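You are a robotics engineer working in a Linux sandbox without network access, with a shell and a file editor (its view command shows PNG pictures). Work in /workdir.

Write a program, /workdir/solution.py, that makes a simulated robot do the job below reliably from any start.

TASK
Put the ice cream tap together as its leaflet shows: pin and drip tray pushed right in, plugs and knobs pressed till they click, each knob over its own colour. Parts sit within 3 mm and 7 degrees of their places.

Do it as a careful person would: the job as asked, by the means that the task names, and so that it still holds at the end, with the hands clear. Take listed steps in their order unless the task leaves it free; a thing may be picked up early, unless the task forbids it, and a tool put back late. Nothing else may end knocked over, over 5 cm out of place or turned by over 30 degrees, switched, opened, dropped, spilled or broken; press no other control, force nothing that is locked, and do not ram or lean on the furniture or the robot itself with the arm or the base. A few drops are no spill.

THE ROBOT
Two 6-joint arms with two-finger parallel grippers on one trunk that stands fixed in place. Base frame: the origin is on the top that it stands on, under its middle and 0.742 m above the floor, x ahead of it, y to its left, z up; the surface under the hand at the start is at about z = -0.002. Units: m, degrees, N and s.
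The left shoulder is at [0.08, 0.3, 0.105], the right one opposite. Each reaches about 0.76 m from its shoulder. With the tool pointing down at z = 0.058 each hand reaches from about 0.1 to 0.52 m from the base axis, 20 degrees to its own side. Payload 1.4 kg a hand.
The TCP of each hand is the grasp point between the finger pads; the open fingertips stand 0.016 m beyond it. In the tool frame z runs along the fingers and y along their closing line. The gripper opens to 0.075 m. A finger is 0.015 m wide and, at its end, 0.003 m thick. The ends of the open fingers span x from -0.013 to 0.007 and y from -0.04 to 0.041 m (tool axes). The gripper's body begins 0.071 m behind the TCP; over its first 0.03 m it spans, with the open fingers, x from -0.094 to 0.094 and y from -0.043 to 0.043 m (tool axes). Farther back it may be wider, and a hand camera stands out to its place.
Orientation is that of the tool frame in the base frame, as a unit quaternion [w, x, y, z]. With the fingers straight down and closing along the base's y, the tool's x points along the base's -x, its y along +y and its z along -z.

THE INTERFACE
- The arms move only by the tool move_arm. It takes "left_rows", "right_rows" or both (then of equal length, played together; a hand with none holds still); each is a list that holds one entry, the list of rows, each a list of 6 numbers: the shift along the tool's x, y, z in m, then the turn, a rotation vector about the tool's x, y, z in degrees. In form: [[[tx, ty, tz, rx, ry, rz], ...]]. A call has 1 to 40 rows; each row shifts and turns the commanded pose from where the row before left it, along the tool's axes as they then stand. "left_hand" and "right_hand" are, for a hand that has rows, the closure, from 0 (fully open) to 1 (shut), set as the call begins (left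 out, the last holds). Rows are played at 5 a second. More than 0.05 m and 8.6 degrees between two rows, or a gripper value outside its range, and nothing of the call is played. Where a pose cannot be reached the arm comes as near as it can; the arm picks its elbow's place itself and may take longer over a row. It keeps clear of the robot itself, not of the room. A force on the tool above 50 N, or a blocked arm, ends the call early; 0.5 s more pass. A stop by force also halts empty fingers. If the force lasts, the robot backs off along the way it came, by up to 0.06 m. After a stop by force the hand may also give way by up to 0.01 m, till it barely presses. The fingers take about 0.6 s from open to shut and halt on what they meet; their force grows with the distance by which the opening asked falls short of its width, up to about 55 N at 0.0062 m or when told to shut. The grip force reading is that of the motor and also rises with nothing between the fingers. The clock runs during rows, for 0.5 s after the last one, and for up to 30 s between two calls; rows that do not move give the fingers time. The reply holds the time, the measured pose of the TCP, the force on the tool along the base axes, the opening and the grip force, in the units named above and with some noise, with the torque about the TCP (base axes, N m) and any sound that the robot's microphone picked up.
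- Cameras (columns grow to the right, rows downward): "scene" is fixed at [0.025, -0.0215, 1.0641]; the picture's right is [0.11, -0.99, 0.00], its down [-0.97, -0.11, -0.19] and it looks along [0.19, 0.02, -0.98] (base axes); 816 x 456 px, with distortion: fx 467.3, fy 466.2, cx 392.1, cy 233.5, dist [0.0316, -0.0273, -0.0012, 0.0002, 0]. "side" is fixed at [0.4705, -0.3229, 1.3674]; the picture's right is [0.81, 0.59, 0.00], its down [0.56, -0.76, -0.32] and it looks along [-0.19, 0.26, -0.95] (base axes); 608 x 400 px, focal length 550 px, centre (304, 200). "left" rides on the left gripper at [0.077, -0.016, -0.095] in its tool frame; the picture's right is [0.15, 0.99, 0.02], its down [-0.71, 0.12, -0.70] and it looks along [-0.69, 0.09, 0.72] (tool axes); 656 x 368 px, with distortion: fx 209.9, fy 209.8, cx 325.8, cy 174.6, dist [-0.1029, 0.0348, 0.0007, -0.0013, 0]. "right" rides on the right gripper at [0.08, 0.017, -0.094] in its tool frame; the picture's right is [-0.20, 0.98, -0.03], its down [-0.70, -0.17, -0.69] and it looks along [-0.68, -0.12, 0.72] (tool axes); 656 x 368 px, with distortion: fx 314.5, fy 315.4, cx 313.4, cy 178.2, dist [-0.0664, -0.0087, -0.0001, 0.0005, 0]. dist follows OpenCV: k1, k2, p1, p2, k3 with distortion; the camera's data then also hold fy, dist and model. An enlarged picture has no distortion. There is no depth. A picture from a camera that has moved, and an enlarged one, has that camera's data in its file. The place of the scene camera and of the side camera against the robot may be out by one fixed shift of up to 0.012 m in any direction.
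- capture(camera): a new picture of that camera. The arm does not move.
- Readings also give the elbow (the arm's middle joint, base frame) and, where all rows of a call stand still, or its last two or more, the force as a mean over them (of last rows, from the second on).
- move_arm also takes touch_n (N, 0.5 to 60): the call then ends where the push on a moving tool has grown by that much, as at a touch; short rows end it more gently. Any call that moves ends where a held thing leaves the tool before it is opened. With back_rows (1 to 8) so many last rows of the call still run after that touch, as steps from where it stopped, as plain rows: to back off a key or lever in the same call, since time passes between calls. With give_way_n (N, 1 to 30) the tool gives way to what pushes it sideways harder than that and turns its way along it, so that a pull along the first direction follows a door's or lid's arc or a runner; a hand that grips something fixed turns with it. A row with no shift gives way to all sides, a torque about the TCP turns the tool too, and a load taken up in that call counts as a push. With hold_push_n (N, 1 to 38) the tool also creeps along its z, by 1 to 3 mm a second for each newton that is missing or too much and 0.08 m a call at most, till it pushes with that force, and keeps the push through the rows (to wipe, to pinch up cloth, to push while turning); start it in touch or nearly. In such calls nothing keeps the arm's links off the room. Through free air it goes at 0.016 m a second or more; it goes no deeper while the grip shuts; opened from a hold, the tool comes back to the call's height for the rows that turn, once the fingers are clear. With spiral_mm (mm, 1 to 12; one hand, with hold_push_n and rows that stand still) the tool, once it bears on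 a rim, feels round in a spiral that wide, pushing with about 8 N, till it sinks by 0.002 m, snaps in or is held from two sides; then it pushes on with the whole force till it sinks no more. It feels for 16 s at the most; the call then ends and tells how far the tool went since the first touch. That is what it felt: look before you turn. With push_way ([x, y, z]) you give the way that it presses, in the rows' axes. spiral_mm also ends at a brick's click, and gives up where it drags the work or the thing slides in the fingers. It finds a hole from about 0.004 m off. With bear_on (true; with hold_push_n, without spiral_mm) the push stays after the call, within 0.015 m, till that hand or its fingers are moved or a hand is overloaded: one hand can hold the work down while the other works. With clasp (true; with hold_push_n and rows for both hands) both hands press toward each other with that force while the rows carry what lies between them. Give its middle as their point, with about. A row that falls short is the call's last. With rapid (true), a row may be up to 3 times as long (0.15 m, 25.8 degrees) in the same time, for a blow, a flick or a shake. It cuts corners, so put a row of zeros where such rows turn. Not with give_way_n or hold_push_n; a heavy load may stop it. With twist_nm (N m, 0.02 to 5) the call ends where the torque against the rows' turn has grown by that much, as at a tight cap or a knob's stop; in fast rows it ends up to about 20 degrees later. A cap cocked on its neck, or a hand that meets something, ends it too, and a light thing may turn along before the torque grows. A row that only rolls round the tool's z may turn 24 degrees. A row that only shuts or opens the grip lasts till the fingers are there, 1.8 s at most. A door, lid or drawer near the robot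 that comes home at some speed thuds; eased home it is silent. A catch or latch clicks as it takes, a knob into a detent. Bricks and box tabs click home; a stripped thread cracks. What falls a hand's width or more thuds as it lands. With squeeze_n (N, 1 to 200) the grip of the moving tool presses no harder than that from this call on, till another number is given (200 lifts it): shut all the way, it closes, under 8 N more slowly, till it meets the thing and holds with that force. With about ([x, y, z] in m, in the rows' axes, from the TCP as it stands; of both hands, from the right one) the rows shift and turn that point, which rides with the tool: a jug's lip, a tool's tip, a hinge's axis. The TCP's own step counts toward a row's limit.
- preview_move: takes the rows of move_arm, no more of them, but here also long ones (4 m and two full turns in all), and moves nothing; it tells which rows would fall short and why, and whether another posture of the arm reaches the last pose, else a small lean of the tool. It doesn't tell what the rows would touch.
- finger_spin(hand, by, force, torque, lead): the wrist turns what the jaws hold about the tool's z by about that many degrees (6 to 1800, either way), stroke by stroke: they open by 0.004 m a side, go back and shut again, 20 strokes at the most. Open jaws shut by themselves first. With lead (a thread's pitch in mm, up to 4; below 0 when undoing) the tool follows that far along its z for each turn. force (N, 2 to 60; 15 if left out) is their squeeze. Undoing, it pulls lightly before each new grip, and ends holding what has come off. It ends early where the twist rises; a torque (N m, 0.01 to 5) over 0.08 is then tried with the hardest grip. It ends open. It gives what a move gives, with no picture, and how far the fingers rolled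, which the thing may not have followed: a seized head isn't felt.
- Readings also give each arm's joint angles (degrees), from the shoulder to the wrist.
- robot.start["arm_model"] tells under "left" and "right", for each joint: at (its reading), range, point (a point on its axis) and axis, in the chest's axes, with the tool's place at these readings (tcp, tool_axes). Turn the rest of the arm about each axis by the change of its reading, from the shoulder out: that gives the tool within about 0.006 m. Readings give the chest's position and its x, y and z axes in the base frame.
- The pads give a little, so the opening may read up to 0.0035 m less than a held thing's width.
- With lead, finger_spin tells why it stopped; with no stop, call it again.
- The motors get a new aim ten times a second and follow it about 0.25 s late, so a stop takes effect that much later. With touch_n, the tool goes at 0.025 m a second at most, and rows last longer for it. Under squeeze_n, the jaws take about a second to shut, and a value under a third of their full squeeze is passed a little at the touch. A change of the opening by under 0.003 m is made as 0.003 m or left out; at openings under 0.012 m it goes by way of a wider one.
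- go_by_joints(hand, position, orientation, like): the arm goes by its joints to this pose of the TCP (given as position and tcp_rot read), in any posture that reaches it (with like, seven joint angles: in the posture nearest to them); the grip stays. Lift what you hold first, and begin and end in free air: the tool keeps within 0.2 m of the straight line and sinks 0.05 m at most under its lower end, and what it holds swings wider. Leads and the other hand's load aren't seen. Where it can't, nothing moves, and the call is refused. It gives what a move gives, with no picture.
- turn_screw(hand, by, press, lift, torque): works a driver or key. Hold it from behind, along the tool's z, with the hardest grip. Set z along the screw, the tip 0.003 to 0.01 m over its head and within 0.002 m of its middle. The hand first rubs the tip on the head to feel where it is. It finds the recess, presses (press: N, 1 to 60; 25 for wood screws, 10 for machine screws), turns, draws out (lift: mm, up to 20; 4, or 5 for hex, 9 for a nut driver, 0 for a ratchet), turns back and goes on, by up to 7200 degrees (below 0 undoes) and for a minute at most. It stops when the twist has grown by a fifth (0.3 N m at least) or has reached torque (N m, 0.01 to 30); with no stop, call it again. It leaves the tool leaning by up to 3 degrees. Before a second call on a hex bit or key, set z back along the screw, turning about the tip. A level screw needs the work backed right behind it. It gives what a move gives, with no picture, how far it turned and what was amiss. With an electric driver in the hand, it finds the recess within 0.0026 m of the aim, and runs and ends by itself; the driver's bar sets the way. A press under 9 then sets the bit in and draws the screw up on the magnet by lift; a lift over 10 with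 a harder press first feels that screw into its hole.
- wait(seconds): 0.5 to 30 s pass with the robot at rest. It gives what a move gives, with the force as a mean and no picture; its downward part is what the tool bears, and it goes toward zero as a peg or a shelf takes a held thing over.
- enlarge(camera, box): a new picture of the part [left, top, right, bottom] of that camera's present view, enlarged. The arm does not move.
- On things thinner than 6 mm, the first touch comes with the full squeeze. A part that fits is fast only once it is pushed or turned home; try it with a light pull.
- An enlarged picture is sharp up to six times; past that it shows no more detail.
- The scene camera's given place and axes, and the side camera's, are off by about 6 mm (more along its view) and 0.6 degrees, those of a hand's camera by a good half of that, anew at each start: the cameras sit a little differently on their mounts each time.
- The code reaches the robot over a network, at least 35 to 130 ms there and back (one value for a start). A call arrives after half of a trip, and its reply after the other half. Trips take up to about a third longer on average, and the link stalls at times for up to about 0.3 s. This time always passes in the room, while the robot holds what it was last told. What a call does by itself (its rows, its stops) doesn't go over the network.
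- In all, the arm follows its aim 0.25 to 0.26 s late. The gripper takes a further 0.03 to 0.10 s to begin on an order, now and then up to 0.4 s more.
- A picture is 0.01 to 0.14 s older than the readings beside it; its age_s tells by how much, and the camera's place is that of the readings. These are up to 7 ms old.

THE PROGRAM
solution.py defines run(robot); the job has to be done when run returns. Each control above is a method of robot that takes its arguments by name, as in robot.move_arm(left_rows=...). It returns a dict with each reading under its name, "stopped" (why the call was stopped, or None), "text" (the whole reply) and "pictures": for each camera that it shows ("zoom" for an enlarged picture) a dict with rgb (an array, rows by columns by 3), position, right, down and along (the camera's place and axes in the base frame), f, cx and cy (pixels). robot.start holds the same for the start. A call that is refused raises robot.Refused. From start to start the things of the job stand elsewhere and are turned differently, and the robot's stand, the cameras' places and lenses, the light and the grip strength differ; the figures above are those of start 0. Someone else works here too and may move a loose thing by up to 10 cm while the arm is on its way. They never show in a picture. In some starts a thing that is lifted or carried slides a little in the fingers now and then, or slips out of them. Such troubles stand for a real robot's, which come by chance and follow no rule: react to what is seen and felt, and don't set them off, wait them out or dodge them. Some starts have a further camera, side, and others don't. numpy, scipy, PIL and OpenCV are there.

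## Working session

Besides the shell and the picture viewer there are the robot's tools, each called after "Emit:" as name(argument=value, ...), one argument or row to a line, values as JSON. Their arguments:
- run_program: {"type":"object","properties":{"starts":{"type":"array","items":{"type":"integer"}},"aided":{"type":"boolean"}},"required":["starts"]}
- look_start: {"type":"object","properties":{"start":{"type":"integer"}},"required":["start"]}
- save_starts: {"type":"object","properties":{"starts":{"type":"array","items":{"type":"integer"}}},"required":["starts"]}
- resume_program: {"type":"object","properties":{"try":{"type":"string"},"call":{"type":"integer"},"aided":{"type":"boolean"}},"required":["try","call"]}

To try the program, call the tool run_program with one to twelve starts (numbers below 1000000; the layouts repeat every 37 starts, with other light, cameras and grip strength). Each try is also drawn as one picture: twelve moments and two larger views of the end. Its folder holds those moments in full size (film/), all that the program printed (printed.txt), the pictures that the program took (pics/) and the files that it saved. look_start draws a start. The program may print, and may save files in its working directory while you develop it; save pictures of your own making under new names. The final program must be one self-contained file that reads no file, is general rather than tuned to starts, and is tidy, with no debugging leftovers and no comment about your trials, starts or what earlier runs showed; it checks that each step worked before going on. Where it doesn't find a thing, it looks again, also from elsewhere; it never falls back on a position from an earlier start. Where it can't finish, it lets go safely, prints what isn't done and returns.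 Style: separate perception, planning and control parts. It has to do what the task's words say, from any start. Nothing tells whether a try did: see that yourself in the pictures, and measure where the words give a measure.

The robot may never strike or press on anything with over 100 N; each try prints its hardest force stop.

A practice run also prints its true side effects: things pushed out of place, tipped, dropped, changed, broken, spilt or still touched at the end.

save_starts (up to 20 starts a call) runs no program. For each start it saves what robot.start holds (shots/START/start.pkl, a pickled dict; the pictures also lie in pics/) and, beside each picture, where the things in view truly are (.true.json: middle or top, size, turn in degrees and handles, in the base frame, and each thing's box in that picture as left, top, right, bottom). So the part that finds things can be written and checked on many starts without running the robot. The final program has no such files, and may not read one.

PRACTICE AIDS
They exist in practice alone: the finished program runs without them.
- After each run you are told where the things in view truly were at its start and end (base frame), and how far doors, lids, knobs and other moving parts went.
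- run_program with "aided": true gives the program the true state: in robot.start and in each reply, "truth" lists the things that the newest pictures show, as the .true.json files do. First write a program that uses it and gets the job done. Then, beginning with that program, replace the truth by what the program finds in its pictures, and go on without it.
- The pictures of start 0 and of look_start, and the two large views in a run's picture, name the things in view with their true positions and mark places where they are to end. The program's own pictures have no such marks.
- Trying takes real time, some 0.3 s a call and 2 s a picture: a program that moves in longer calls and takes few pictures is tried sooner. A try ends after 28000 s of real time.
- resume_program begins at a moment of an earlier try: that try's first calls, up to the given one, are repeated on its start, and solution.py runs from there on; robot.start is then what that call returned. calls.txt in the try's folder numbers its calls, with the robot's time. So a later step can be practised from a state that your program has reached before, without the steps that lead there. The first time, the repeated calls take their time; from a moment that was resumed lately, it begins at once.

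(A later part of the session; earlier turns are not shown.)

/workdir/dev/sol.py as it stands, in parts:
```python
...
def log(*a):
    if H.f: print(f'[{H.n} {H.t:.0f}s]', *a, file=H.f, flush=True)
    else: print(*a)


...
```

```bash
cd /workdir && cat src/d_fit.py; cat dev/t_tr7.py
```

```text
from b_shapes import *

# ======================================================================================
# Perception: pictures, colours, and fitting shapes to the edges in pictures
# ======================================================================================

# For each colour: its hue and the leeway of that (degrees), its least and greatest strength.
TINTS = {'blue': (236, 20, 0.35, 9), 'orange': (63, 10, 0.7, 9), 'berry': (5, 14, 0.32, 1.0),
         'vanilla': (76, 12, 0.2, 0.55), 'cocoa': (40, 14, 0.22, 0.72)}


def tint_of(rgb):
    """Two numbers for a colour that do not depend on its brightness: red to green, yellow to blue."""
    logs = np.log(np.maximum(rgb, 0) + 8.0)
    return np.stack([logs[..., 0] - logs[..., 1], (logs[..., 0] + logs[..., 1]) / 2 - logs[..., 2]], -1)


def ramp(value, start, end):
    return np.clip((value - start) / (end - start), 0, 1)


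def likeness(rgb, colour):
    """From 0 to 1: how much these colours look like the named one."""
    hue, leeway, least, most = TINTS[colour]
    tint = tint_of(rgb)
    strength = np.linalg.norm(tint, axis=-1)
    off = np.abs(wrap(np.arctan2(tint[..., 1], tint[..., 0]) - hue * DEG)) / DEG
    return ramp(off, 1.8 * leeway, leeway) * ramp(strength, 0.45 * least, least) * ramp(strength, 1.25 * most, most)


def sample(image, pixels):
    flat = np.asarray(pixels, np.float32).reshape(-1, 2)
    padded = np.resize(flat, (math.ceil(max(len(flat), 1) / 512), 512, 2))
    values = cv2.remap(image, padded, None, cv2.INTER_LINEAR, borderMode=cv2.BORDER_REPLICATE)
    return values.reshape((-1,) + image.shape[2:])[:len(flat)].reshape(np.shape(pixels)[:-1] + image.shape[2:])


class Node:
    """Something rigid whose pose is sought. The columns of `spread` are the twists, along its own
    axes, by which the pose may be off (one standard deviation each)."""

    def __init__(self, frame, spread=None, shapes=(), scale=1.0, scale_spread=0.0, parent=None, traced=True):
        self.start, self.start_scale = frame, scale
        self.shapes, self.parent, self.traced = shapes, parent, traced
        spread = np.zeros((6, 0)) if spread is None or not len(spread) else np.asarray(spread, float)
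        spread = np.diag(spread)[:, spread > 0] if spread.ndim == 1 else spread
        self.spread = np.vstack([spread, np.zeros(spread.shape[1])])
        if scale_spread:
            self.spread = np.column_stack([self.spread, np.eye(7)[6] * scale_spread])
        self.state = np.zeros(self.spread.shape[1])
        self.covariance = self.spread @ self.spread.T
        self.support, self.evidence, self.points, self.shaded = 0.0, 0.0, 0, False

    @property
    def local(self):
        return self.start @ small_motion(self.spread @ self.state)

    @property
    def frame(self):
        return self.local if self.parent is None else self.parent.frame @ self.local

    @property
    def scale(self):
        return self.start_scale * (1 + self.spread[6] @ self.state)

    def lineage(self):
        return [self] + (self.parent.lineage() if self.parent else [])

    def pull(self, points, gradients, own):
        """How readings with these gradients at these points change with the state."""
        frame = self.frame
        offsets, gradients = (points - frame[:3, 3]) @ frame[:3, :3], gradients @ frame[:3, :3]
        growth = (offsets * gradients).sum(1, keepdims=True) * own
        return np.hstack([gradients, np.cross(offsets, gradients), growth]) @ self.spread


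class View:
    """A picture without distortion, with the colour cast taken out."""

    def __init__(self, picture, white, camera):
        self.rgb = np.asarray(picture['rgb'], np.float32) / np.asarray(white, np.float32)
        self.focal, self.centre = float(picture['f']), np.array([picture['cx'], picture['cy']]) - 0.5
        self.size = np.array(self.rgb.shape[1::-1])
        self.camera, self.gripper = camera, []

    def project(self, points):
        local = apply(inverse(self.camera.frame), points)
        return local[..., :2] / np.maximum(local[..., 2:], 1e-3) * self.focal + self.centre

    def rays(self, pixels):
        flat = (np.asarray(pixels, float) - self.centre) / self.focal
        return unit(np.concatenate([flat, np.ones(flat.shape[:-1] + (1,))], -1)) @ self.camera.frame[:3, :3].T

    def on_level(self, pixels, height):
        eye, rays = self.camera.frame[:3, 3], self.rays(pixels)
        return eye + rays * (height - eye[2]) / np.minimum(rays[..., 2:], -1e-3)

    def shows(self, pixels, border=3):
        return ((pixels > border) & (pixels < self.size - 1 - border)).all(-1)


@functools.lru_cache(maxsize=64)
def ball_around(shapes):
    points = skin_of(shapes)
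    centre = (points.min(0) + points.max(0)) / 2
    return centre, np.linalg.norm(points - centre, axis=1).max() + 4


def first_hit(nodes, eye, rays):
    """The multiple of each ray at which it first meets a shape."""
    nearest = np.full(len(rays), np.inf)
    for node in nodes:
        back, size = inverse(node.frame), node.scale * MM
        own_eye, own_rays = apply(back, eye) / size, rays @ back[:3, :3].T / size
        centre, radius = ball_around(tuple(node.shapes))
        near = np.flatnonzero((np.cross(unit(own_rays), centre - own_eye) ** 2).sum(1) < radius ** 2)
        if len(near):
            own_rays = own_rays[near]
            nearest[near] = np.min([nearest[near]] + [s.entry(own_eye, own_rays) for s in node.shapes if s.solid], 0)
    return nearest


class Trace:
    """The edges of one node as one view should show them, and the steps of colour found near them."""

    def __init__(self, view, node, nodes, reach, spacing=7):
        self.view, self.node = view, node
        frame, size, eye = node.frame, node.scale * MM, view.camera.frame[:3, 3]
        own_eye = apply(inverse(frame), eye) / size
        self.step = float(np.clip(spacing * norm(own_eye) / view.focal, 1.0, 4.0))
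        self.own_eye = own_eye
        self.solid = np.array([isinstance(shape, (Round, Prism)) and shape.colour is not None for shape in node.shapes])
        found = [shape.edges(own_eye, self.step) for shape in node.shapes]
        owner = np.concatenate([np.full(len(edges[0]), i) for i, edges in enumerate(found)])
        points, along, out, code = (np.concatenate(column) for column in zip(*found))
        world = apply(frame, points * size)
        keep = np.flatnonzero((code != HIDDEN) & view.shows(view.project(world), 4))
        rays = world[keep] - eye
        sunk = np.array([6.0 if isinstance(shape, Mouth) else 1.0 for shape in node.shapes])[owner[keep]]
        keep = keep[first_hit(nodes + view.gripper, eye, rays) > 1 - sunk * MM / np.linalg.norm(rays, axis=1)]
        self.index, self.points, self.owner, self.code = keep, points[keep], owner[keep], code[keep]
        world = world[keep]
        self.pixels = view.project(world)
        self.tangent = unit(view.project(world + 1e-4 * along[keep] @ frame[:3, :3].T) - self.pixels)
        normal = self.tangent[:, ::-1] * [1, -1]
        outward = view.project(world + 1e-4 * out[keep] @ frame[:3, :3].T) - self.pixels
        self.normal = normal * np.where((normal * outward).sum(1) < 0, -1, 1)[:, None]
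        beside = first_hit([node], eye, view.rays(self.pixels + 2.5 * self.normal))
        self.code = np.where(np.isfinite(beside) & self.solid[self.owner], CREASE, self.code)
        self.per_metre = view.focal / np.maximum((world - eye) @ view.camera.frame[:3, 2], 0.02)
        self.fit = np.zeros(len(keep))
        if len(keep) and reach:
            self.search(int(np.clip(reach * np.median(self.per_metre), 4, 70)))

    def search(self, reach, kept=4):
        steps = np.arange(-reach - 4, reach + 5)
        line = self.pixels[:, None] + steps[:, None] * self.normal[:, None]
        colours = np.mean([sample(self.view.rgb, line + k * self.tangent[:, None]) for k in (-2, -1, 0, 1, 2)], 0)
        shade = colours[:, 4:-4].mean(2) + 30
        slope = np.linalg.norm(colours[:, 2:] - colours[:, :-2], axis=2)[:, 2:-2]
        before, middle, after = slope[:, :-2], slope[:, 1:-1], slope[:, 2:]
        inside = (colours[:, :-8] + colours[:, 1:-7] + colours[:, 2:-6]) / 3
        outside = (colours[:, 8:] + colours[:, 7:-1] + colours[:, 6:-2]) / 3
        contrast = middle / shade
        merit = ((middle >= before) & (middle > after)) * ramp(contrast, 0.02, 0.05) * contrast / (contrast + 0.06)
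        merit *= self.view.shows(line[:, 4:-4], 2)
        for i in np.unique(self.owner):
            rows = (self.owner == i) & (self.code == OUTLINE)
            merit[rows] *= self.plausible(self.node.shapes[i].colour, inside[rows], outside[rows])
            if isinstance(self.node.shapes[i], Stripe):
                merit[self.owner == i] = ramp(tint_of(colours[self.owner == i, 4:-4])[..., 0], 0.05, 0.3)
        offset = steps[4:-4] + np.clip(0.5 * (after - before) / (2 * middle - before - after + 1e-6), -0.5, 0.5)
        best = np.argsort(-merit * np.exp(-0.5 * (offset / reach) ** 2), axis=1)[:, :kept]
        self.offsets, self.merits = np.take_along_axis(offset, best, 1), np.take_along_axis(merit, best, 1)

    def plausible(self, colour, inside, outside):
        if colour in TINTS:
            in_shade = 0.6 * self.node.shaded * ramp(inside.mean(-1) / (outside.mean(-1) + 5), 0.45, 0.25)
            return np.maximum(ramp(likeness(inside, colour) - 0.8 * likeness(outside, colour), 0.1, 0.6), in_shade)
        if colour == 'black':
            return ramp((inside.mean(-1) + 5) / (outside.mean(-1) + 5) - 0.15 * self.node.shaded, 0.9, 0.55)
        if colour == 'shade':
            return 1.0 * (inside.mean(-1) < outside.mean(-1))
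        return 1.0

    def measure(self, width):
        """Points, gradients, misses in pixels and weights, with steps trusted within `width` (m)."""
        camera = self.view.camera.frame
        world = apply(self.node.frame, self.points * self.node.scale * MM)
        pixels = self.view.project(world)
        misses = self.offsets - ((pixels - self.pixels) * self.normal).sum(1, keepdims=True)
        width = np.maximum(width * self.per_metre, 0.8)
        trust = self.merits / (1 + (misses / width[:, None]) ** 2 / 2) ** 2
        best = trust.argmax(1)[:, None]
        miss, self.fit = np.take_along_axis(misses, best, 1)[:, 0], np.take_along_axis(trust, best, 1)[:, 0]
        depthwise = -((pixels - self.view.centre) * self.normal).sum(1) / self.view.focal
        gradients = np.column_stack([self.normal, depthwise]) @ camera[:3, :3].T * self.per_metre[:, None]
        return world, gradients, miss, self.fit * np.where(self.code == CREASE, 0.25, 1) / (2.5 * width) ** 2


def fit(views, nodes, reach, fine=0.25 * MM):
    """Moves nodes and cameras, each within its spread, till the shapes' edges lie on edges in the
    pictures. `reach` is how far off they may be at first. Sets each node's support, the share of its
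    outline that was found, and its evidence, the length of edge (mm) found beyond what chance gives."""
    free = []
    for node in list(nodes) + [view.camera for view in views]:
        free += [n for n in node.lineage() if len(n.state) and n not in free]
    ends = np.cumsum([0] + [len(n.state) for n in free])
    span = {node: slice(a, b) for node, a, b in zip(free, ends, ends[1:])}
    width, traces, normal = max(reach / 2, fine), [], np.eye(ends[-1])
    for _ in range(2 + max(0, round(math.log(width / fine, 2.5)))):
        traces = [Trace(view, node, nodes, 3 * width) for view in views for node in nodes if node.traced]
        traces = [trace for trace in traces if len(trace.points)]
        for share in (1.0, 1.0, 0.7, 0.5):
            normal, target = np.eye(ends[-1]), -np.concatenate([n.state for n in free] + [[]])
            for trace in traces:
                world, gradients, miss, weight = trace.measure(max(width * share, fine))
                rows = np.zeros((len(miss), ends[-1]))
                for sign, chain in ((1, trace.node.lineage()), (-1, trace.view.camera.lineage())):
                    for node in chain:
                        if node in span:
                            rows[:, span[node]] += sign * node.pull(world, gradients, node is trace.node and sign > 0)
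                normal += (rows.T * weight) @ rows
                target += (rows.T * weight) @ miss
            change = np.linalg.solve(normal, target)
            for node in free:
                node.state = node.state + change[span[node]]
        width = max(width / 2.5, fine)
    covariance = np.linalg.inv(normal)
    for node in free:
        node.covariance = node.spread @ covariance[span[node], span[node]] @ node.spread.T
    for node in nodes:
        fits = np.concatenate([t.fit[t.code == OUTLINE] for t in traces if t.node is node] + [[]])
        node.points, node.support = len(fits), float(fits.sum() / (len(fits) + 3))
        node.evidence = sum((t.fit - 0.33).sum() * t.step for t in traces if t.node is node)
    return traces


class Matcher:
    """Slides the edges of a node over a coarse copy of a picture, to find it from far off."""

    def __init__(self, view, point, radius, extent, grain):
        self.view, eye = view, view.camera.frame
        self.depth = max((point - eye[:3, 3]) @ eye[:3, 2], 0.03)
        self.step = max(grain * view.focal / self.depth, 0.7)
        self.reach = int(radius * view.focal / self.depth / self.step) + 1
        self.half = self.reach + int(min(extent * view.focal / self.depth, view.size.max()) / self.step) + 2
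        self.middle = view.project(point)
        grid = np.moveaxis(np.mgrid[-self.half:self.half + 1, -self.half:self.half + 1], 0, -1)[..., ::-1]
        self.pixels = self.middle + self.step * grid
        self.rgb = sample(cv2.GaussianBlur(view.rgb, (0, 0), 0.5 * self.step), self.pixels)
        self.inside, self.maps = view.shows(self.pixels, 1), {}

    def responses(self, colour):
        """For sixteen outward directions, how much each pixel looks like such an edge of this colour."""
        if colour not in self.maps:
            image = likeness(self.rgb, colour) if colour in TINTS else -np.log(self.rgb.mean(2) + 25)
            slope = -np.dstack([cv2.Sobel(image.astype(np.float32), -1, 1 - k, k) for k in (0, 1)]) / 8
            size = np.linalg.norm(slope, axis=2) + 1e-9
            signed = colour in TINTS or colour in ('black', 'shade')
            strength = self.inside * size ** 2 / (size ** 2 + (0.08 if signed else 0.025) ** 2)
            cosines = np.moveaxis(slope / size[..., None] @ ring(np.arange(16) * math.pi / 8)[:, :2].T, -1, 0)
            maps = (np.maximum(cosines, 0) if signed else cosines) ** 8 * strength
            self.maps[colour] = [cv2.GaussianBlur(cv2.dilate(m.astype(np.float32), np.ones((2, 2))), (3, 3), 0.7)
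                                 for m in maps]
        return self.maps[colour]

    def edges(self, node, nodes):
        """The points of a node's edges in view, and for each the map of responses and its weight."""
        trace = Trace(self.view, node, nodes, 0, spacing=2.5 * self.step)
        bins = np.round(np.arctan2(trace.normal[:, 1], trace.normal[:, 0]) * 8 / math.pi).astype(int) % 16
        maps = [self.responses(node.shapes[owner].colour if code == OUTLINE else None)[k]
                for k, owner, code in zip(bins, trace.owner, trace.code)]
        return apply(node.frame, trace.points * node.scale * MM), maps, np.where(trace.code == OUTLINE, 1.0, 0.5)

    def cells(self, points):
        return np.round((self.view.project(points) - self.middle) / self.step + 0.5).astype(int) + self.half

    def best(self, node, blockers=()):
        """The best score (0 to 1) of a node, and the shift across the view that gives it."""
        total, count = np.zeros((2 * self.reach + 1,) * 2, np.float32), 3.0
        points, maps, weights = self.edges(node, [node, *blockers])
        for (u, v), responses, weight in zip(self.cells(points) - self.reach, maps, weights):
            if min(u, v) >= 0 and max(u, v) <= 2 * (self.half - self.reach):
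                total += weight * responses[v:v + len(total), u:u + len(total)]
                count += weight
        v, u = np.unravel_index(total.argmax(), total.shape)
        move = np.array([u - self.reach, v - self.reach, 0]) * self.step * self.depth / self.view.focal
        return float(total[v, u] / count), self.view.camera.frame[:3, :3] @ move

    def hide(self, blockers):
        """Leaves out what these nodes cover, and their edges."""
        hits = first_hit(blockers, self.view.camera.frame[:3, 3], self.view.rays(self.pixels).reshape(-1, 3))
        self.inside &= ~ndimage.binary_dilation(np.isfinite(hits).reshape(self.inside.shape), iterations=2)

    def rate(self, node, blockers, moves):
        """The scores (0 to 1) of a node when it is shifted by each of these moves."""
        total, count = np.zeros(len(moves)), 10.0
        points, maps, weights = self.edges(node, [node, *blockers])
        for cells, responses, weight in zip(self.cells(points[:, None] + moves).clip(0, 2 * self.half), maps, weights):
            total += weight * responses[cells[:, 1], cells[:, 0]]
            count += weight * (1 + self.inside[cells[:, 1], cells[:, 0]]) / 2
        return total / count
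import sys,glob
sys.path.insert(0,'/workdir/dev')
from sol import *
import sol
cv2.setNumThreads(1)
for p in sys.argv[1:]:
    w,a,k=undump(p); name=os.path.basename(p)[5:-4]
    print(p[9:-4],end=' ')
    H.opts['show']='tmp/tr_%s.jpg'%(os.path.basename(p)[:4])
    getattr(w,name)(*a,**k)
```

```bash
cd /workdir && cat src/h_planning.py
```

```text
from g_world import *

# ======================================================================================
# Planning: free space and ways through it
# ======================================================================================

# Balls (x, y, z, radius) in the tool's frame that cover a finger, with y from its pad, and the hand.
FINGER_BALLS = MM * np.array(
    [(4, 1.4, 13, 3), (-4, 1.4, 13, 3), (-6.5, 1.7, 11, 3), (4, 2, 7, 3), (-11, 2, 6, 3)]
    + [(x, 2.5, 0, 5.5) for x in (2, -6, -14)] + [(x, 4, -10, 5.5) for x in (2, -10, -22)]
    + [(x, 7, -22, 9) for x in (0, -15, -30)] + [(x, 10, -34, 9) for x in (0, -20, -43)]
    + [(x, 13, -47, 14) for x in (-4, -30, -56)] + [(x, 14, -64, 21) for x in (-9, -44, -78)]
    + [(-18, 3, -5, 5.5), (-28, 5, -16, 5.5), (-37, 8.5, -28, 9), (-50, 11, -40, 9)])
HAND_BALLS = MM * np.array(
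    [(x, y, -80, 21) for x in (-11, -46, -82) for y in (-32, 0, 32)]
    + [(-44, 0, z, 38) for z in (-120, -150, -185)] + [(-85, y, -104, 21) for y in (-14, 14)]
    + [(15, 0, -122, 21), (48, 0, -117, 21)])
POLE = np.array([(0.024, 0, 0), (-0.27, 0, 0.7)])
CRUISE_HEIGHT, CRUISE_GAP, WIDE_OPEN = 0.10, 20 * MM, 0.075
PARK = np.array([25, -25, 0, 75, 0, 0]) * DEG


def balls_of(arm, q, width, load=None, as_read=False):
    """Centres and radii of the balls that cover fingers, hand, forearm and load, for postures (n, 6)."""
    errors = arm.errors * (not as_read)
    camera = np.append(apply(arm.bracket, -12 * MM * EZ), 21 * MM)
    finger = FINGER_BALLS + [0, width / 2, 0, 0]
    held = np.zeros((0, 4)) if load is None else np.column_stack([load, np.full(len(load), 3 * MM)])
    hand = np.vstack([finger, finger * [1, -1, 1, 1], HAND_BALLS, camera, held])
    tool, joints, axes = arm.kinematics.chain(q + arm.bend(q, errors))
    wrist, motor = joints[:, 4], joints[:, 4] + 56 * MM * axes[:, 4]
    forearm = [joints[:, 3] + share * (joints[:, 2] - joints[:, 3]) for share in (0, 0.25, 0.5, 0.75, 1)]
    centres = np.concatenate([apply_each(tool, hand[:, :3]), np.stack([motor, wrist, *forearm], 1)], 1)
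    return apply(arm.foot(errors), centres), np.r_[hand[:, 3], 44 * MM, [55 * MM] * 6]


def self_gaps(arm, q, centres, radii):
    """The least gap from these balls to the arm's own upper arm, both arms' feet, the other's shoulder and the camera pole."""
    base, joints = arm.kinematics.base, arm.kinematics.chain(q)[1]
    upper = distance_to_line(centres[:, :-6], joints[:, 1:2], joints[:, 2:3]) - 0.044 - radii[:-6]
    beyond_feet = np.abs(np.stack([centres[..., 0], np.abs(centres[..., 1]), centres[..., 2]], -1) - np.abs(base) * [1, 1, 0])
    fixed = np.min([np.linalg.norm(np.maximum(beyond_feet - FOOT, 0), axis=-1) - 0.003,
                    distance_to_line(centres, base * [1, -1, 1], base * [1, -1, 2.5]) - 0.11,
                    distance_to_line(centres, *POLE) - 0.038], 0)
    return np.minimum(upper.min(1), (fixed - radii).min(1))


def load_of(arm, scale):
    return apply(arm.held.in_hand, arm.held.kind.cover * scale * MM) if arm.held else None


def distance_to_line(points, start, end):
    run = end - start
    share = np.clip(((points - start) * run).sum(-1, keepdims=True) / (run * run).sum(-1, keepdims=True), 0, 1)
    return np.linalg.norm(points - start - share * run, axis=-1)


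def joint_path(postures, step=1.5 * DEG):
    """Postures in even, small steps along straight legs in joint space."""
    legs = [np.linspace(a, b, int(norm(b - a) / step) + 2)[1:] for a, b in zip(postures, postures[1:])]
    return np.vstack([postures[:1]] + legs)


class Space:
    """Tells how far an arm is from the things on the table, from itself and from the other arm.
    The gaps err on the safe side; `leeway` takes so much of that back."""

    FAR = 35 * MM

    def __init__(self, world, without=None, leeway=0.0):
        self.table, self.heights, self.leeway, self.mishaps = world.table, world.heights(without), leeway, world.mishaps
        if world.overview is None and world.tap_known:
            self.heights = np.maximum(self.heights, self.feared(world))
        cells = np.argwhere(self.heights > 0)
        tops = self.heights[tuple(cells.T)]
        counts = np.maximum((tops - cv2.erode(self.heights, disc(1))[tuple(cells.T)]) / CELL, 1).astype(int)
        depths = np.arange(counts.sum()) - np.repeat(np.cumsum(counts) - counts, counts)
        skin = np.repeat(place_of(cells, self.table) + EZ * tops[:, None], counts, 0) - EZ * CELL * depths[:, None]
        self.tree, self.balls, self.closeness = cKDTree(skin, balanced_tree=False), [], 0.0

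    @staticmethod
    def feared(world):
        """Heights to keep above while there is no map: a leaflet may lean beside the tap or behind it."""
        x, y, _ = apply(inverse(world.calibration.tap), place_of(np.moveaxis(np.indices(MAP_SHAPE), 0, -1), 0)).T
        return np.clip(2.2 * (x - np.where(np.abs(y) < 0.13, 0.09, -0.04)), 0, LEAFLET_HEIGHT).T * (x.T < 0.26)

    def beside(self, arm, postures, load):
        """This space with the other arm in it, in all these postures: as it is, and as it reads."""
        space = copy.copy(self)
        space.balls = []
        for as_read in (False, True):
            centres, radii = balls_of(arm, np.array(postures), WIDE_OPEN, None if as_read else load, as_read)
            upper = arm.kinematics.base + np.linspace(0, 0.8, 5)[:, None] * (centres[:, -1:] - arm.kinematics.base)
            centres, radii = np.concatenate([centres, upper], 1), np.append(radii, radii[-5:])
            space.balls.append((centres.reshape(-1, 3), np.tile(radii, len(centres))))
        return space

    def gaps(self, arm, q, width, load=None, floor=0.0):
        """The least gap for each of the postures (n, 6). Fingertips may come close to the table."""
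        centres, radii = balls_of(arm, q, width, load)
        heights = centres[..., 2] - self.table
        gaps = (heights - radii - floor) * np.where((radii < 6 * MM) & (floor == 0), 3, 1)
        gaps[heights < self.heights[cell_of(centres)]] = -0.01
        read = balls_of(arm, q, WIDE_OPEN, as_read=True)
        own = np.minimum(self_gaps(arm, q, centres, radii) + 5 * MM, self_gaps(arm, q, *read)) + self.leeway
        least = np.minimum(gaps.min(1), own).clip(max=self.FAR)
        for radius in np.unique(radii)[::-1]:
            live = least > 0
            near = self.tree.query(centres[live][:, radii == radius], distance_upper_bound=radius + self.FAR, eps=0.05)[0]
            least[live] = np.minimum(least[live], near.min(1) - radius + min(self.leeway, radius / 2))
        return np.minimum(least, self.from_other_arm(arm, q, load)) if self.balls else least

    def from_other_arm(self, arm, q, load):
        """The robot itself keeps the arms well apart by their readings."""
        gaps = []
        for as_read, (others, sizes) in enumerate(self.balls):
            centres, radii = balls_of(arm, q, WIDE_OPEN, None if as_read else load, as_read)
            near = np.min([cKDTree(others[sizes == size]).query(centres, distance_upper_bound=size + 0.14)[0] - size
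                           for size in np.unique(sizes)], 0)
            gaps.append((near - radii).min(1) - (0.042 if as_read else 0.012))
        return np.min(gaps, 0) + self.closeness

    def costs(self, arm, tools, width, load=None):
        """How awkward it is to go through each series of tool poses (poses, ..., 4, 4); inf where impossible.
        Postures like those in which the present step has already failed count as awkward."""
        flat = tools.reshape(len(tools), -1, 4, 4)
        costs = np.full(flat.shape[1], np.inf)
        extremes = np.array([(-0.095, 0, -0.05), (0, 0.05, -0.07), (0, -0.05, -0.07), arm.bracket[:3, 3]])
        live = np.flatnonzero((flat[..., 2, :3] @ extremes.T + flat[..., 2, 3:]).min((0, 2)) > self.table)
        q, room = arm.joints_for(flat[:, live], 1)
        room = np.minimum(room, 80 * DEG - np.abs(q[..., 4])).min(0)
        live, q, room = live[room > 2 * DEG], q[:, room > 2 * DEG], room[room > 2 * DEG]
        if len(live):
            gap = np.full(len(live), np.inf)
            for postures in q:
                gap[gap > 0] = np.minimum(gap[gap > 0], self.gaps(arm, postures[gap > 0], width, load))
            costs[live] = np.where(gap > 0.5 * MM, 5 * np.exp(-gap / 0.004) + np.exp(-gap / 0.012), np.inf)
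            costs[live] += 3 * np.exp(-room / (4 * DEG))
            for posture in [posture for owner, posture in self.mishaps if owner is arm]:
                costs[live] += 3 * np.exp(-((q - posture) ** 2).sum(2).min(0) / (25 * DEG) ** 2)
        return costs.reshape(tools.shape[1:-2])

    def cruising_gaps(self, arm, q, width, load):
        solved, room = arm.kinematics.solve(arm.kinematics.forward(q))
        sound = (np.abs(solved - q).max(1) < 1e-3) & (room > 0)
        return np.where(sound, self.gaps(arm, q, width, load, CRUISE_HEIGHT - CRUISE_GAP), -1.0)

    def climb(self, arm, q, width, load):
        """Postures up from q till the hand is well clear, leaning no more than it must. The way is straight up
        unless a slant passes things by more."""
        tool, rises = arm.tool_at(q), np.arange(0.015, 0.25, 0.015)[:, None, None]
        leans = Rotation.from_rotvec(np.outer(np.arange(0, 70, 2) * DEG, np.cross(level(q[0]), EZ))).as_matrix()
        enough, best = min(self.gaps(arm, q[None], width, load)[0] - 2 * MM, 8 * MM), (-np.inf, None)
        for slant in [0 * EZ, *(0.5 * ring(q[0] + np.arange(3, 9) * math.pi / 3))]:
            postures, room = arm.joints_for(pose(leans @ tool[:3, :3], tool[:3, 3] + EZ * rises + slant * (rises - 0.015)))
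            path = np.array([q] + [row[free.argmax()] for row, free in zip(postures, room > 2 * DEG) if free.any()])
            lacks = np.minimum(self.cruising_gaps(arm, path, width, load) - CRUISE_GAP - 3 * MM, 0)
            path = path[:lacks.argmax() + 1]
            merit = lacks.max() + 3 * min(self.gaps(arm, path, width, load).min() - enough, 0)
            if merit > best[0] + 2 * MM:
                best = merit, path
            if merit > -3 * MM:
                break
        return best[1]

    def route(self, arm, start, goal, width, load=None):
        """Postures that lead from start to goal: up, across and down. None where there is no way."""
        up, down = (self.climb(arm, q, width, load) for q in (start, goal))
        ends, chance = np.array([up[-1], down[-1]]), np.random.default_rng(0)
        needed = min(CRUISE_GAP, self.cruising_gaps(arm, ends, width, load).min() - 3 * MM)
        if needed < 2 * MM:
            return None
        vias = ends[0] + chance.random((150, 1)).round(1) * (ends[1] - ends[0])
        vias += chance.normal([0, -12, -14, 0, 0, 0], [14, 12, 14, 18, 18, 30], (150, 6)) * DEG * chance.uniform(0.2, 1.8, (150, 1))
        vias = vias[np.abs(vias[:, 4]) < 75 * DEG]
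        nodes = np.vstack([ends, vias[self.cruising_gaps(arm, vias, width, load) > needed + 8 * MM]])
        lengths = np.linalg.norm((nodes[:, None] - nodes) * [1, 1, 1, 0.6, 0.6, 0.4], axis=2) + 0.3
        passed = set()
        for _ in range(150):
            before, legs = dijkstra(lengths, indices=1, return_predecessors=True)[1], [0]
            while legs[-1] not in (1, -9999):
                legs.append(before[legs[-1]])
            if legs[-1] != 1:
                break
            for a, b in set(zip(legs, legs[1:])) - passed:
                if self.cruising_gaps(arm, joint_path(nodes[[a, b]], 2 * DEG), width, load).min() > needed:
                    passed.add((a, b))
                else:
                    lengths[a, b] = lengths[b, a] = 0
            if passed >= set(zip(legs, legs[1:])):
                return up[1:], np.vstack([nodes[legs[1:]], down[-2:1:-1]]), down[:-1][1::-1]
        return None


# ======================================================================================
# Planning: looks, grasps and pushes
# ======================================================================================


def plan_looks(space, arm, points, blockers, dislike, distances=(0.2, 0.25, 0.32, 0.42)):
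    """Postures from which the hand's camera sees these points, the best first. `dislike` rates lines of sight."""
    mount = arm.mount()
    gaze = mount[:3, :3] @ unit([0, -0.28, 1])
    facing, dip, distance, roll = np.meshgrid(np.arange(0, 360, 15) * DEG, np.arange(20, 90, 13) * DEG, distances,
                                              np.arange(-180, 180, 22.5) * DEG, indexing='ij')
    axes = tool_axes(facing, math.pi / 2 - dip) @ rot_about(2, roll) @ rot_between(gaze, EZ)
    axes, distance = axes.reshape(-1, roll.shape[-1], 3, 3), distance[..., 0].ravel()
    sights = axes[:, 0] @ gaze
    eyes = points.mean(0) - sights * distance[:, None]
    q, room = arm.joints_for(pose(axes, eyes[:, None] - axes @ mount[:3, 3]), 1)
    costs = np.where((room > 4 * DEG) & (np.abs(q[..., 4]) < 70 * DEG), 0.25 * np.linalg.norm(q - arm.q, axis=-1), np.inf)
    costs += (dislike(sights) + 5 * distance)[:, None]
    rated = []
    for k in np.argsort(costs.min(1))[:np.isfinite(costs.min(1)).sum()]:
        if len(rated) >= 3 and costs[k].min() > sorted(cost for cost, _ in rated)[2]:
            break
        rolls = np.isfinite(costs[k])
        gaps = space.cruising_gaps(arm, q[k, rolls], arm.width, None)
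        if gaps.max() > CRUISE_GAP + 3 * MM:
            hidden = first_hit(blockers, eyes[k], points - eyes[k]) < 0.99
            for centres, radii in space.balls[:1]:
                hidden |= (distance_to_line(centres, eyes[k], points[:, None]) < radii * (radii > 0.03)).any(1)
            totals = np.where(gaps > CRUISE_GAP + 3 * MM, costs[k, rolls] - 20 * gaps, np.inf)
            rated.append((totals.min() + 5 * hidden.mean(), q[k, rolls][totals.argmin()]))
    return [posture for _, posture in sorted(rated, key=lambda pair: pair[0])[:3]]


def plan_peek(space, arm, hover, points, width):
    """A pose close to the one over a grasp, from which the hand's camera sees these points."""
    lens, mount = arm.lens, arm.mount()
    back, up, lean = (a.ravel() for a in np.meshgrid(np.arange(0, 0.13, 0.02), [0, 0.02, 0.045], np.arange(-30, 11, 10) * DEG))
    turned = hover @ pose(rot_about(1, -lean))
    peeks = shift(np.outer(back, unit(np.cross(EZ, hover[:3, 1]))) + np.outer(up, EZ)) @ turned
    local = apply_each(inverse(peeks @ mount), points)
    flat = local[..., :2] / np.maximum(local[..., 2:], 1e-3)
    unseen = (flat[..., 1] < max(0.06 - lens['cy'] / lens['f'], -0.7)) | (flat[..., 1] > 0.02) | (np.abs(flat[..., 0]) > 0.8)
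    halfway = np.array([blend(hover, peek, 0.5) for peek in peeks])
    costs = space.costs(arm, np.array([peeks, halfway]), width) + 4 * unseen.mean(1) + 8 * (back + up) + np.abs(lean)
    return peeks[costs.argmin()] if np.isfinite(costs.min()) else hover


def unlike(sights_so_far, dip=45 * DEG):
    """Dislike of lines of sight that are close to earlier ones, or far from this steepness."""
    def dislike(sights):
        alike = np.max([np.zeros(len(sights))] + [(sights @ earlier) ** 2 for earlier in sights_so_far], 0)
        return 3 * alike ** 2 + 2 * (np.arcsin(-sights[:, 2]) - dip) ** 2
    return dislike


def grasps_of(kind, scale):
    """Tool poses in a part's frame: (ways to hold it, turns of the part that look the same, 4, 4)."""
    facings = {TRAY: [-90, 90], LEVER: range(0, 360, 15)}.get(kind, [0])
    leans = {TRAY: range(-30, 41, 10), VALVE: range(-100, 101, 10), LEVER: range(-90, 91, 15),
             PIN: range(-130, 131, 10)}.get(kind, range(-180, 180, 10))
    ways = np.array([pose(tool_axes(facing * DEG, lean * DEG), grip * scale * MM)
                     for grip in kind.grips for facing in facings for lean in leans])
    return kind.turns @ (ways @ inverse(PINCH))[:, None]


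def backed_off(tools, distance):
    """Tool poses raised out of a grasp without moving along the closing line."""
    closing = tools[..., :3, 1]
    return shift(unit(EZ - closing * closing[..., 2:] - 0.3 * tools[..., :3, 2]) * distance) @ tools


HOVER, ROOMY = 0.04, 10 * MM


def table_costs(space, arm, tools, width):
    """The cost of gripping something on the table in each of these poses, coming with the fingers that wide."""
    slant = np.abs(tools[..., 2, 1])
    costs = np.full(slant.shape, np.inf)
    upright = tools[slant < 0.3]
    costs[slant < 0.3] = space.costs(arm, np.array([upright, backed_off(upright, HOVER)]), width)
    return costs + 12 * slant ** 2 + 1 + tools[..., 2, 2]


STANDOFF = 15


def seat_costs(world, space, arm, seat, grasps):
    """The cost of taking a part into its seat in each of these grasps. The hand's camera should see it go in."""
    last = world.seat_frame(seat, seat.release) @ grasps
    stages = [world.seat_frame(seat, seat.entry + STANDOFF) @ grasps, last, backed_off(last, 0.02)]
    if seat.entry - seat.release > 30:
        stages.append(world.seat_frame(seat, (seat.entry + seat.release) / 2) @ grasps)
    space = copy.copy(space)
    space.leeway += 8 * MM * (seat.kind is TRAY)
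    width = seat.kind.width * world.scale * MM
    costs = space.costs(arm, np.array(stages), width + ROOMY)
    free = np.isfinite(costs)
    costs[free] = np.maximum(costs[free], space.costs(arm, last[None, free], width))
    mouth = world.seat_frame(seat, seat.entry + 4)
    middle = apply(mouth, (seat.lead + np.clip(seat.kind.middle - seat.lead, -12, 12)) * world.scale * MM)
    costs[free] += 1.5 * (first_hit(world.blockers(arm.held), middle, (mouth @ grasps[free] @ arm.mount())[:, :3, 3] - middle) < 1)
    return costs + 0.5 * (1 + last[..., 2, 2]) + 3 * last[..., 2, 1] ** 2


def plan_seating(world, arm, seat):
    """Of the held part's poses in the hand that look the same, the one in which it is best seated, or None."""
    options = arm.held.in_hand @ inverse(arm.held.kind.turns)
    for leeway in (0, 2 * MM):
        costs = seat_costs(world, Space(world, leeway=leeway), arm, seat, inverse(options))
        if np.isfinite(costs.min()):
            return options[costs.argmin()]
    return None


def stopovers(world, space, kind, count=6):
    """Poses in which a part may be put down on roomy, bare places near the arms, with the risk of each."""
    taken = world.covered | (space.heights > 0)
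    room = ndimage.distance_transform_edt(~taken) * CELL - min(kind.radius, 30) * MM
    places = place_of(np.moveaxis(np.indices(MAP_SHAPE), 0, -1), world.table)
    reaches = np.array([np.linalg.norm((places - arm.kinematics.base)[..., :2], axis=2) for arm in world.arms])
    merit = np.minimum(room, 0.06) - 0.15 * np.maximum(reaches.max(0), 0.38)
    merit[(room < 0.01) | (reaches.min(0) < 0.17) | (reaches.min(0) > 0.46)] = -np.inf
    options = []
    while count and np.isfinite(merit.max()):
        spot = places.reshape(-1, 3)[merit.argmax()]
        merit[np.linalg.norm(places - spot, axis=2) < 0.07] = -np.inf
        poses = [(kind.resting(rest, spot, yaw, world.scale), 2.0 * (kind is PLUG and rest == 1))
                 for rest in range(1 if kind is LEVER else len(kind.rests)) for yaw in kind.yaws(rest, 36 * DEG)]
        poses = [option for option in poses if not taken[cell_of(apply(option[0], kind.cover * world.scale * MM))].any()]
        options, count = options + poses, count - bool(poses)
    return options


def plan_put_down(world, arm, frames):
    """The tool's pose that puts the held part into the easiest of these poses on the table, or None.
    Where the hand cannot, the part is let go a little higher or askew."""
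    part, space = arm.held, Space(world)
    upright = (frames[:, None] @ part.kind.turns @ inverse(part.in_hand)).reshape(-1, 4, 4) @ PINCH
    for tilt, lift in itertools.product((0, 15, -15, 30, -30, 50, -50, 90, -90), (0, 4 * MM, 8 * MM)):
        tools = upright @ pose(rot_about(1, tilt * DEG)) @ inverse(PINCH)
        if tilt:
            tools[:, 2, 3] += world.table - apply_each(tools, load_of(arm, world.scale))[..., 2].min(1)
        costs = table_costs(space, arm, shift((lift + 2 * MM) * EZ) @ tools, arm.width + 2 * ROOMY)
        if np.isfinite(costs.min()):
            return shift(lift * EZ) @ tools[costs.argmin()]
    return None


class Transfer:
    """One pick and where it leads: to a seat, or first to one of some poses on the table to be grasped afresh.
    The part is `width` wide in the grasp, and the fingers come with `margin` to spare on each side."""

    def __init__(self, cost, part, seat, arm, grasp, stopover, width, margin=ROOMY):
        self.cost, self.part, self.seat, self.arm, self.grasp, self.stopover = cost, part, seat, arm, grasp, stopover
        self.width, self.margin = width, margin


def plan_rescue(world, part, seat):
    """The first move for a part that lies too tightly for a useful grasp: any grasp that gets it to a roomy place.
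    If need be, the fingers close askew and turn the part as they meet it."""
    kind, size = part.kind, world.scale * MM
    families = [(grasps_of(kind, world.scale).reshape(-1, 4, 4), kind.width * size)]
    length, flat, middle = np.ptp(kind.skin[:, 2]) * size, part.frame, part.middle(world.scale)
    if kind is VALVE:
        families.append((kind.twin(world.scale) @ families[0][0], kind.width * size))
    if abs(part.frame[2, 2]) < 0.5 and kind.fold == ROUND:
        flat = turned_about(flat, rot_between(flat[:3, 2], flat[:3, 2] * [1, 1, 0]), middle)
        families.append((shift(-EZ * size * (40 if kind is VALVE else 4)) @ families[0][0], kind.width * size))
        if length < 0.05:
            axes = rot_about(2, np.arange(0, 360, 5) * DEG)[:, None] @ rot_about(0, np.array([-90, 90]) * DEG)
            families.append((pose(axes.reshape(-1, 3, 3), EZ * length / 2) @ inverse(PINCH), length))
    frames = [frame for frame, risk in stopovers(world, Space(world), kind) if not risk]
    for leeway, askew in ((0, 0), (4, 0), (4, 12), (8, 0), (8, 12), (8, 24), (12, 0), (12, 12), (12, 24), (18, 24)):
        space, options = Space(world, part, leeway * MM), []
        for (grasps, width), arm, turn, lift, margin in itertools.product(families, world.arms, {askew, -askew},
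                                                                          (0, 4 * MM), (5 * MM, ROOMY)):
            tools = shift(lift * EZ) @ turned_about(flat, rot_about(2, turn * DEG), middle) @ grasps
            spare = margin + 0.011 * askew * DEG
            costs = table_costs(space, arm, tools, width + 2 * spare) + (lift > 0) + (margin < ROOMY)
            options.append(Transfer(costs.min(), part, seat, arm, inverse(part.frame) @ tools[costs.argmin()], frames, width, spare))
        best = min(options, key=lambda option: option.cost)
        if np.isfinite(best.cost):
            return [best]
    return []


def plan_transfers(world, seats, detour):
    """For seats of one kind, the first moves of the best ways to fill them. A stopover costs `detour`."""
    kind, scale = seats[0].kind, world.scale
    grasps, parts = grasps_of(kind, scale), world.loose(kind)
    space, width = Space(world, parts[0] if len(parts) == 1 else None), kind.width * scale * MM
    picks = np.array([[table_costs(Space(world, part), arm, part.frame @ grasps, width + 2 * ROOMY) for arm in world.arms]
                      for part in parts])
    onward = np.array([[[seat_costs(world, space, arm, seat, grasps).min(1)] for arm in world.arms] for seat in seats])
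    if np.isinf(onward).all():
        return []
    stops = [None]

    def best_transfers():
        totals = picks.min(3)[:, None, :, None] + onward
        transfers = []
        for i, j in zip(*linear_sum_assignment(np.minimum(totals.min((2, 3, 4)), 99))):
            hand, stop, way = np.unravel_index(totals[i, j].argmin(), totals.shape[2:])
            grasp = grasps[way, picks[i, hand, way].argmin()]
            transfers.append(Transfer(totals[i, j].min(), parts[i], seats[j], world.arms[hand], grasp, stops[stop], width))
        return transfers

    options = stopovers(world, space, kind) if max(t.cost for t in best_transfers()) > detour + 2 else []
    if options:
        stops += [[frame] for frame, _ in options]
        tools = np.array(stops[1:])[:, None] @ grasps
        tolls = detour + np.array([risk for _, risk in options])
        there = np.array([table_costs(space, arm, tools, width + 2 * ROOMY).min(2) for arm in world.arms])
        left = tolls + (there + onward).min((1, 3))
        again = (there + left[:, None, :, None]).min(2, keepdims=True)
        left = np.minimum(left, tolls + (there + again).min((1, 3)))
        onward = np.concatenate([onward, there + left[:, None, :, None]], 2)
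    return [transfer for transfer in best_transfers() if np.isfinite(transfer.cost)] or plan_rescue(world, parts[0], seats[0])


FINGERTIPS = MM * corners((-5.9, -2.7, 16), (7, 2.7, 16))[::2]


def plan_push(world, part, point, way, length):
    """The arm, the pose of its fingers at the first touch and their opening, for pushing a point along a way.
    The fingers are shut, but for the tray, which runs straight only when pushed at two points."""
    space, best = Space(world, part), (np.inf, None, None)
    if part.kind is TRAY:
        facings, leans = np.meshgrid([0, math.pi], np.arange(10, 71, 5) * DEG)
        axes, width = tool_axes(heading(way) + facings, leans * np.cos(facings)).reshape(-1, 3, 3), 0.065
    else:
        tilt, side, roll = (a.ravel() * DEG for a in np.meshgrid(range(0, 66, 5), range(0, 360, 20), range(0, 360, 30)))
        across = np.cross(way, EZ if abs(way[2]) < 0.9 else EX)
        axes = np.column_stack([across, np.cross(way, across), way]) @ rot_about(2, side) @ rot_about(1, tilt)
        axes, width = axes @ rot_about(2, roll), 0.0
    tips = FINGERTIPS @ np.swapaxes(axes, 1, 2)
    foremost = np.exp((tips @ way) / MM)
    touch = (tips * foremost[..., None]).sum(1) / foremost.sum(1, keepdims=True)
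    tools = pose(axes, point - touch)
    stages = np.array([shift(way * ahead) @ tools for ahead in (length, -0.015)])
    whole = Space(world)
    for arm in world.arms:
        costs = space.costs(arm, stages, width)
        live = np.flatnonzero(np.isfinite(costs))
        if len(live):
            q = arm.joints_for(tools[live], 1)[0]
            _, joints, hinges = arm.kinematics.chain(q)
            levers = np.cross(hinges[:, 3:], point - joints[:, 3:]) @ way
            totals = costs[live] + (100 if way[2] else 30) * (levers ** 2).sum(1) + 0.1 * np.abs(q[:, 5])
            totals += whole.costs(arm, stages[1:, live], width)
            totals[arm.joints_for(shift(way * (length + 0.03)) @ tools[live], 1)[1] < 0] = np.inf
            best = min(best, (totals.min(), arm, tools[live[totals.argmin()]]), key=lambda option: option[0])
    return *best[1:], width
```

```bash
cd /workdir && cat > dev/trays.py <<'E'
import sys,glob,re
for run in sys.argv[1:]:
  for d in sorted(glob.glob('/workdir/runs/%03d_start*'%int(run))):
    L=open(d+'/dbg/log.txt').read().split('\n')
    i=[k for k,l in enumerate(L) if 'picked drip' in l]
    if not i: continue
    out=[];last=None
    for l in L[i[0]:]:
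        l=l.split('] ',1)[-1].strip()
        if l.startswith('feed'): last=l; continue
        if last and not l.startswith('press'):
            w=last.split(); out.append('F%s/%s p%s b%s%s'%(w[3],w[1],w[5],w[7],'S'*('STIR' in last))); last=None
        if l.startswith('offset') and out and out[-1][0]=='F': out.append('o'+','.join('%.1f'%float(v) for v in l[8:-1].split()))
        if l.startswith('seated'): out.append('s%s:'%l.split()[1]+','.join('%.1f'%float(v) for v in l[l.index('[')+1:-1].split()))
        if l.startswith('SETB'): out.append('!!')
    print(d[14:].replace('start',''),' '.join(out)[:230])
E
python3 dev/trays.py 22 23 24
```

```text
022_11 F11.9/11.9 p-1.0 b0.8 o41.7,2.1,1.6 s0.73:41.2,0.9,1.6 s0.54:40.6,2.0,1.8 F47.0/51.0 p2.1 b5.1 s0.77:-1.0,0.4,0.3
022_12 F13.5/12.7 p2.0 b1.0 o41.0,3.4,0.3 s0.68:41.6,2.2,0.3 s0.62:40.9,2.6,0.3 F49.3/51.0 p2.6 b1.3 s0.56:-0.6,0.3,0.5
022_13 F12.2/12.3 p1.4 b1.7 o41.9,2.2,0.1 s0.76:41.9,0.7,0.3 s0.58:38.1,1.4,1.4 F44.5/48.0 p2.5 b3.5 s0.79:-1.1,0.2,0.3
022_14 F14.2/12.0 p-1.0 b-1.3 o38.5,3.2,0.6 s0.76:38.8,0.6,0.3 s0.5:35.2,0.7,2.6 F21.0/21.0 p5.1 b1.5 s0.67:1.8,2.5,0.7 F2.7/3.0 p4.1 b1.0 s0.65:-4.6,2.2,1.6
022_2 F13.0/12.4 p-2.4 b0.6 o41.1,1.9,0.3 s0.68:41.2,1.2,0.7 s0.49:40.3,1.1,1.5 F47.5/51.0 p1.3 b3.5 s0.7:-1.0,0.8,1.8
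022_4 !! F41.4/40.0 p0.9 b0.6 o65.6,13.4,2.4 F12.8/12.1 p0.2 b0.4 o42.2,1.5,0.6 s0.69:42.7,0.4,1.3 s0.52:43.1,1.5,1.6 F49.4/54.0 p2.6 b5.2 s0.74:-1.0,0.9,0.7
022_5 F9.4/11.8 p4.6 b8.8 o48.4,3.3,1.1 F11.0/11.8 p3.0 b2.3 o45.7,5.5,1.0 s0.76:45.9,3.4,0.9 s0.58:45.2,2.3,1.0 F51.4/57.0 p1.5 b5.9 s0.75:-0.8,3.7,3.0
022_7 F14.6/13.5 p-0.5 b0.1 o39.9,2.8,0.6 s0.67:40.1,1.7,0.6 s0.4:39.5,1.8,1.4 F47.9/51.0 p3.0 b4.9 s0.66:-4.7,3.2,0.6
022_8 F12.5/12.3 p2.6 b-0.6 o42.1,2.2,0.4 s0.65:42.3,1.0,0.5 s0.48:39.7,0.8,0.7 F46.1/51.0 p2.2 b6.7 s0.77:-1.1,0.4,1.4
022_9 F13.3/12.5 p-1.6 b-0.5 o41.8,2.8,0.3 s0.58:42.1,1.6,0.3 s0.5:41.8,2.7,0.4 F48.9/51.0 p2.3 b1.5 s0.63:-1.7,3.1,0.8
023_15 F13.0/12.8 p1.5 b0.3 o42.0,2.8,0.2 s0.74:42.2,0.8,0.3 s0.55:41.8,1.1,1.2 F49.2/51.0 p1.9 b0.3 s0.77:-1.0,1.5,0.6
023_16 F0.9/1.9 p0.4 b0.3 F4.1/3.7 p0.7 b0.3 F5.5/5.6 p0.5 b0.2 F7.6/7.9 p-0.0 b0.2 F11.5/11.6 p1.4 b0.8 F12.2/11.6 p-0.3 b0.4 o40.8,1.7,0.1 s0.74:40.6,0.5,0.5 s0.65:40.1,0.6,0.3 F2.7/3.0 p-0.0 b0.0 F6.0/6.0 p0.3 b0.0 F9.4/9.0 p0.2 b0.0 
023_17 F12.7/11.5 p2.9 b-1.5 o40.4,3.7,0.2 s0.75:39.9,2.1,0.4 s0.72:38.6,1.8,1.4 F41.9/48.0 p2.1 b8.3 s0.89:-1.6,1.6,0.9
023_18 !! F6.7/9.0 p5.0 b3.1 F39.5/40.0 p0.9 b-0.4 o65.8,6.6,0.7 F12.5/12.4 p4.0 b0.0 o41.2,2.1,0.2 s0.59:41.8,0.8,0.8 s0.68:42.4,1.2,0.3 F50.7/54.0 p3.8 b4.2 s0.75:-1.0,0.2,0.5
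023_3 F13.6/12.5 p1.5 b-0.0 o41.0,2.2,0.2 s0.67:41.0,1.9,0.8 s0.48:37.5,0.9,0.2 F44.9/48.0 p0.7 b3.0 s0.82:-0.9,1.0,0.7
023_37 F13.3/12.3 p-0.7 b-0.0 o40.6,2.7,0.2 s0.75:40.8,1.4,0.3 s0.53:39.2,0.7,0.8 F47.6/51.0 p2.8 b3.6 s0.67:-1.3,0.7,0.5
023_38 F13.1/12.5 p2.6 b0.6 o40.7,3.9,1.1 s0.43:40.5,1.8,2.9 s0.5:40.8,2.7,1.4 F47.6/51.0 p3.1 b3.7 s0.67:-0.8,2.6,1.8
023_43 F8.7/12.2 p3.0 b8.0S o46.7,1.8,0.9 F16.9/12.2 p1.3 b1.1S o37.2,6.7,1.5 F8.9/12.2 p-0.2 b9.9S o46.6,2.1,0.8 F16.0/12.2 p0.6 b1.5S o38.1,6.8,1.4 F8.2/12.2 p0.3 b6.6S o46.7,1.5,0.5 !! F7.3/9.0 p1.7 b1.8 F39.5/40.0 p1.5 b-0.3 o66.6,11
023_46 F14.2/12.5 p0.8 b-0.5 o40.2,2.4,0.1 s0.59:40.0,0.6,0.8 s0.52:42.4,0.8,0.3 F48.5/51.0 p4.6 b3.5 s0.72:0.9,1.6,1.2
023_47 F1.0/2.1 p1.4 b0.1 F3.5/4.2 p1.8 b0.7 F5.8/6.3 p1.9 b0.8 F8.5/8.9 p1.7 b1.0 F16.0/13.1 p-0.5 b0.8S F14.6/13.1 p-2.1 b0.3 o39.4,1.4,0.2 s0.74:39.5,0.7,0.4 s0.64:39.4,1.0,0.5 F3.7/3.0 p-0.2 b-0.7 F6.9/6.0 p-0.5 b-0.4 F7.5/9.0 p-0.1 
023_51 F11.7/12.0 p2.1 b0.3 o41.5,2.5,0.3 s0.72:41.6,1.4,0.4 s0.58:39.8,1.4,1.0 F44.5/48.0 p5.8 b5.2 s0.76:-1.5,2.0,0.7
023_56 !! F38.7/40.0 p2.3 b1.1 o65.1,9.2,1.3 F5.9/12.8 p7.8 b9.0 o53.9,2.5,1.3 F3.2/12.8 p7.0 b13.1S o54.1,2.4,1.2 F2.5/12.8 p7.8 b16.3 o54.7,1.8,1.4 F4.7/12.8 p7.7 b9.2S o55.1,3.1,1.2 F7.3/12.8 p6.6 b10.9 o54.7,3.2,1.0 !! F8.8/9.0 p-0.4
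024_16 F11.9/11.6 p0.8 b0.7 o40.9,2.0,0.2 s0.72:40.5,0.3,0.5 s0.55:40.0,0.5,0.7 F45.6/51.0 p3.9 b9.2 s0.68:-1.0,0.1,0.6
024_39 F12.6/12.4 p1.8 b1.0 o41.9,2.2,0.5 s0.72:41.5,2.2,0.5 s0.48:41.3,2.4,1.1 F48.4/51.0 p2.8 b4.2 s0.76:-1.0,3.0,0.5
024_40 F12.7/12.5 p-0.9 b-0.1 o41.4,3.1,0.3 s0.67:41.6,0.7,0.9 s0.57:42.1,1.5,0.9 F49.3/54.0 p5.5 b7.6 s0.65:-0.8,0.5,1.0
024_41 F12.4/12.1 p-0.9 b-0.2 o41.8,3.1,0.3 s0.6:42.5,3.7,0.5 s0.48:40.0,2.3,1.7 F42.2/48.0 p7.0 b8.5 s0.51:0.8,0.8,2.8
024_42 F11.8/11.9 p2.8 b-0.6 o39.7,1.3,0.5 s0.65:39.5,0.8,1.0 s0.55:38.7,0.7,0.4 F44.7/48.0 p1.7 b4.3 s0.64:-1.2,0.3,0.2
024_44 F13.9/13.4 p1.0 b1.6 o42.1,1.9,0.3 s0.55:41.8,1.6,1.3 s0.53:40.9,1.8,1.2 F49.4/51.0 p-0.2 b0.9 s0.67:-1.5,1.7,0.5
024_45 F13.5/12.3 p1.2 b-0.2 o40.2,2.6,0.3 s0.61:40.5,1.4,0.9 s0.5:40.0,0.9,0.2 F47.0/51.0 p3.6 b4.6 s0.61:-1.3,0.9,0.6
024_48 F13.3/11.9 p2.3 b-0.1 o40.6,3.6,0.4 s0.63:39.8,1.6,1.3 s0.61:40.0,0.7,0.4 F46.3/51.0 p3.4 b7.5 s0.63:-1.3,1.0,0.5
024_49 F10.4/12.7 p2.1 b6.6S o44.9,5.5,1.2 s0.45:49.5,2.9,4.5 s0.45:49.1,2.0,5.9 F22.8/33.0 p4.6 b14.9 s0.17:49.1,2.0,5.9 !! s0.24:49.1,2.0,5.9 s0.25:50.0,0.0,0.0 !! s0.26:50.0,0.0,0.0 !! s0.27:50.0,0.0,0.0 !!
024_50 F13.3/12.3 p1.5 b-0.0 o40.0,3.0,1.2 s0.64:40.6,1.0,1.0 s0.62:40.2,0.3,0.4 F46.8/51.0 p5.4 b3.5 s0.62:-1.2,0.3,0.4
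024_52 F12.8/12.7 p3.1 b0.2 o40.7,3.3,0.6 s0.68:41.2,3.8,0.3 s0.62:41.0,3.8,0.2 F48.9/51.0 p-0.3 b1.3 s0.65:-1.2,0.3,0.4
024_56 F13.7/12.8 p-0.5 b-0.3 o40.9,2.1,0.2 s0.67:41.3,1.7,1.5 s0.52:40.9,3.4,0.9 F47.5/51.0 p3.2 b4.8 s0.64:-2.1,3.1,0.7
```

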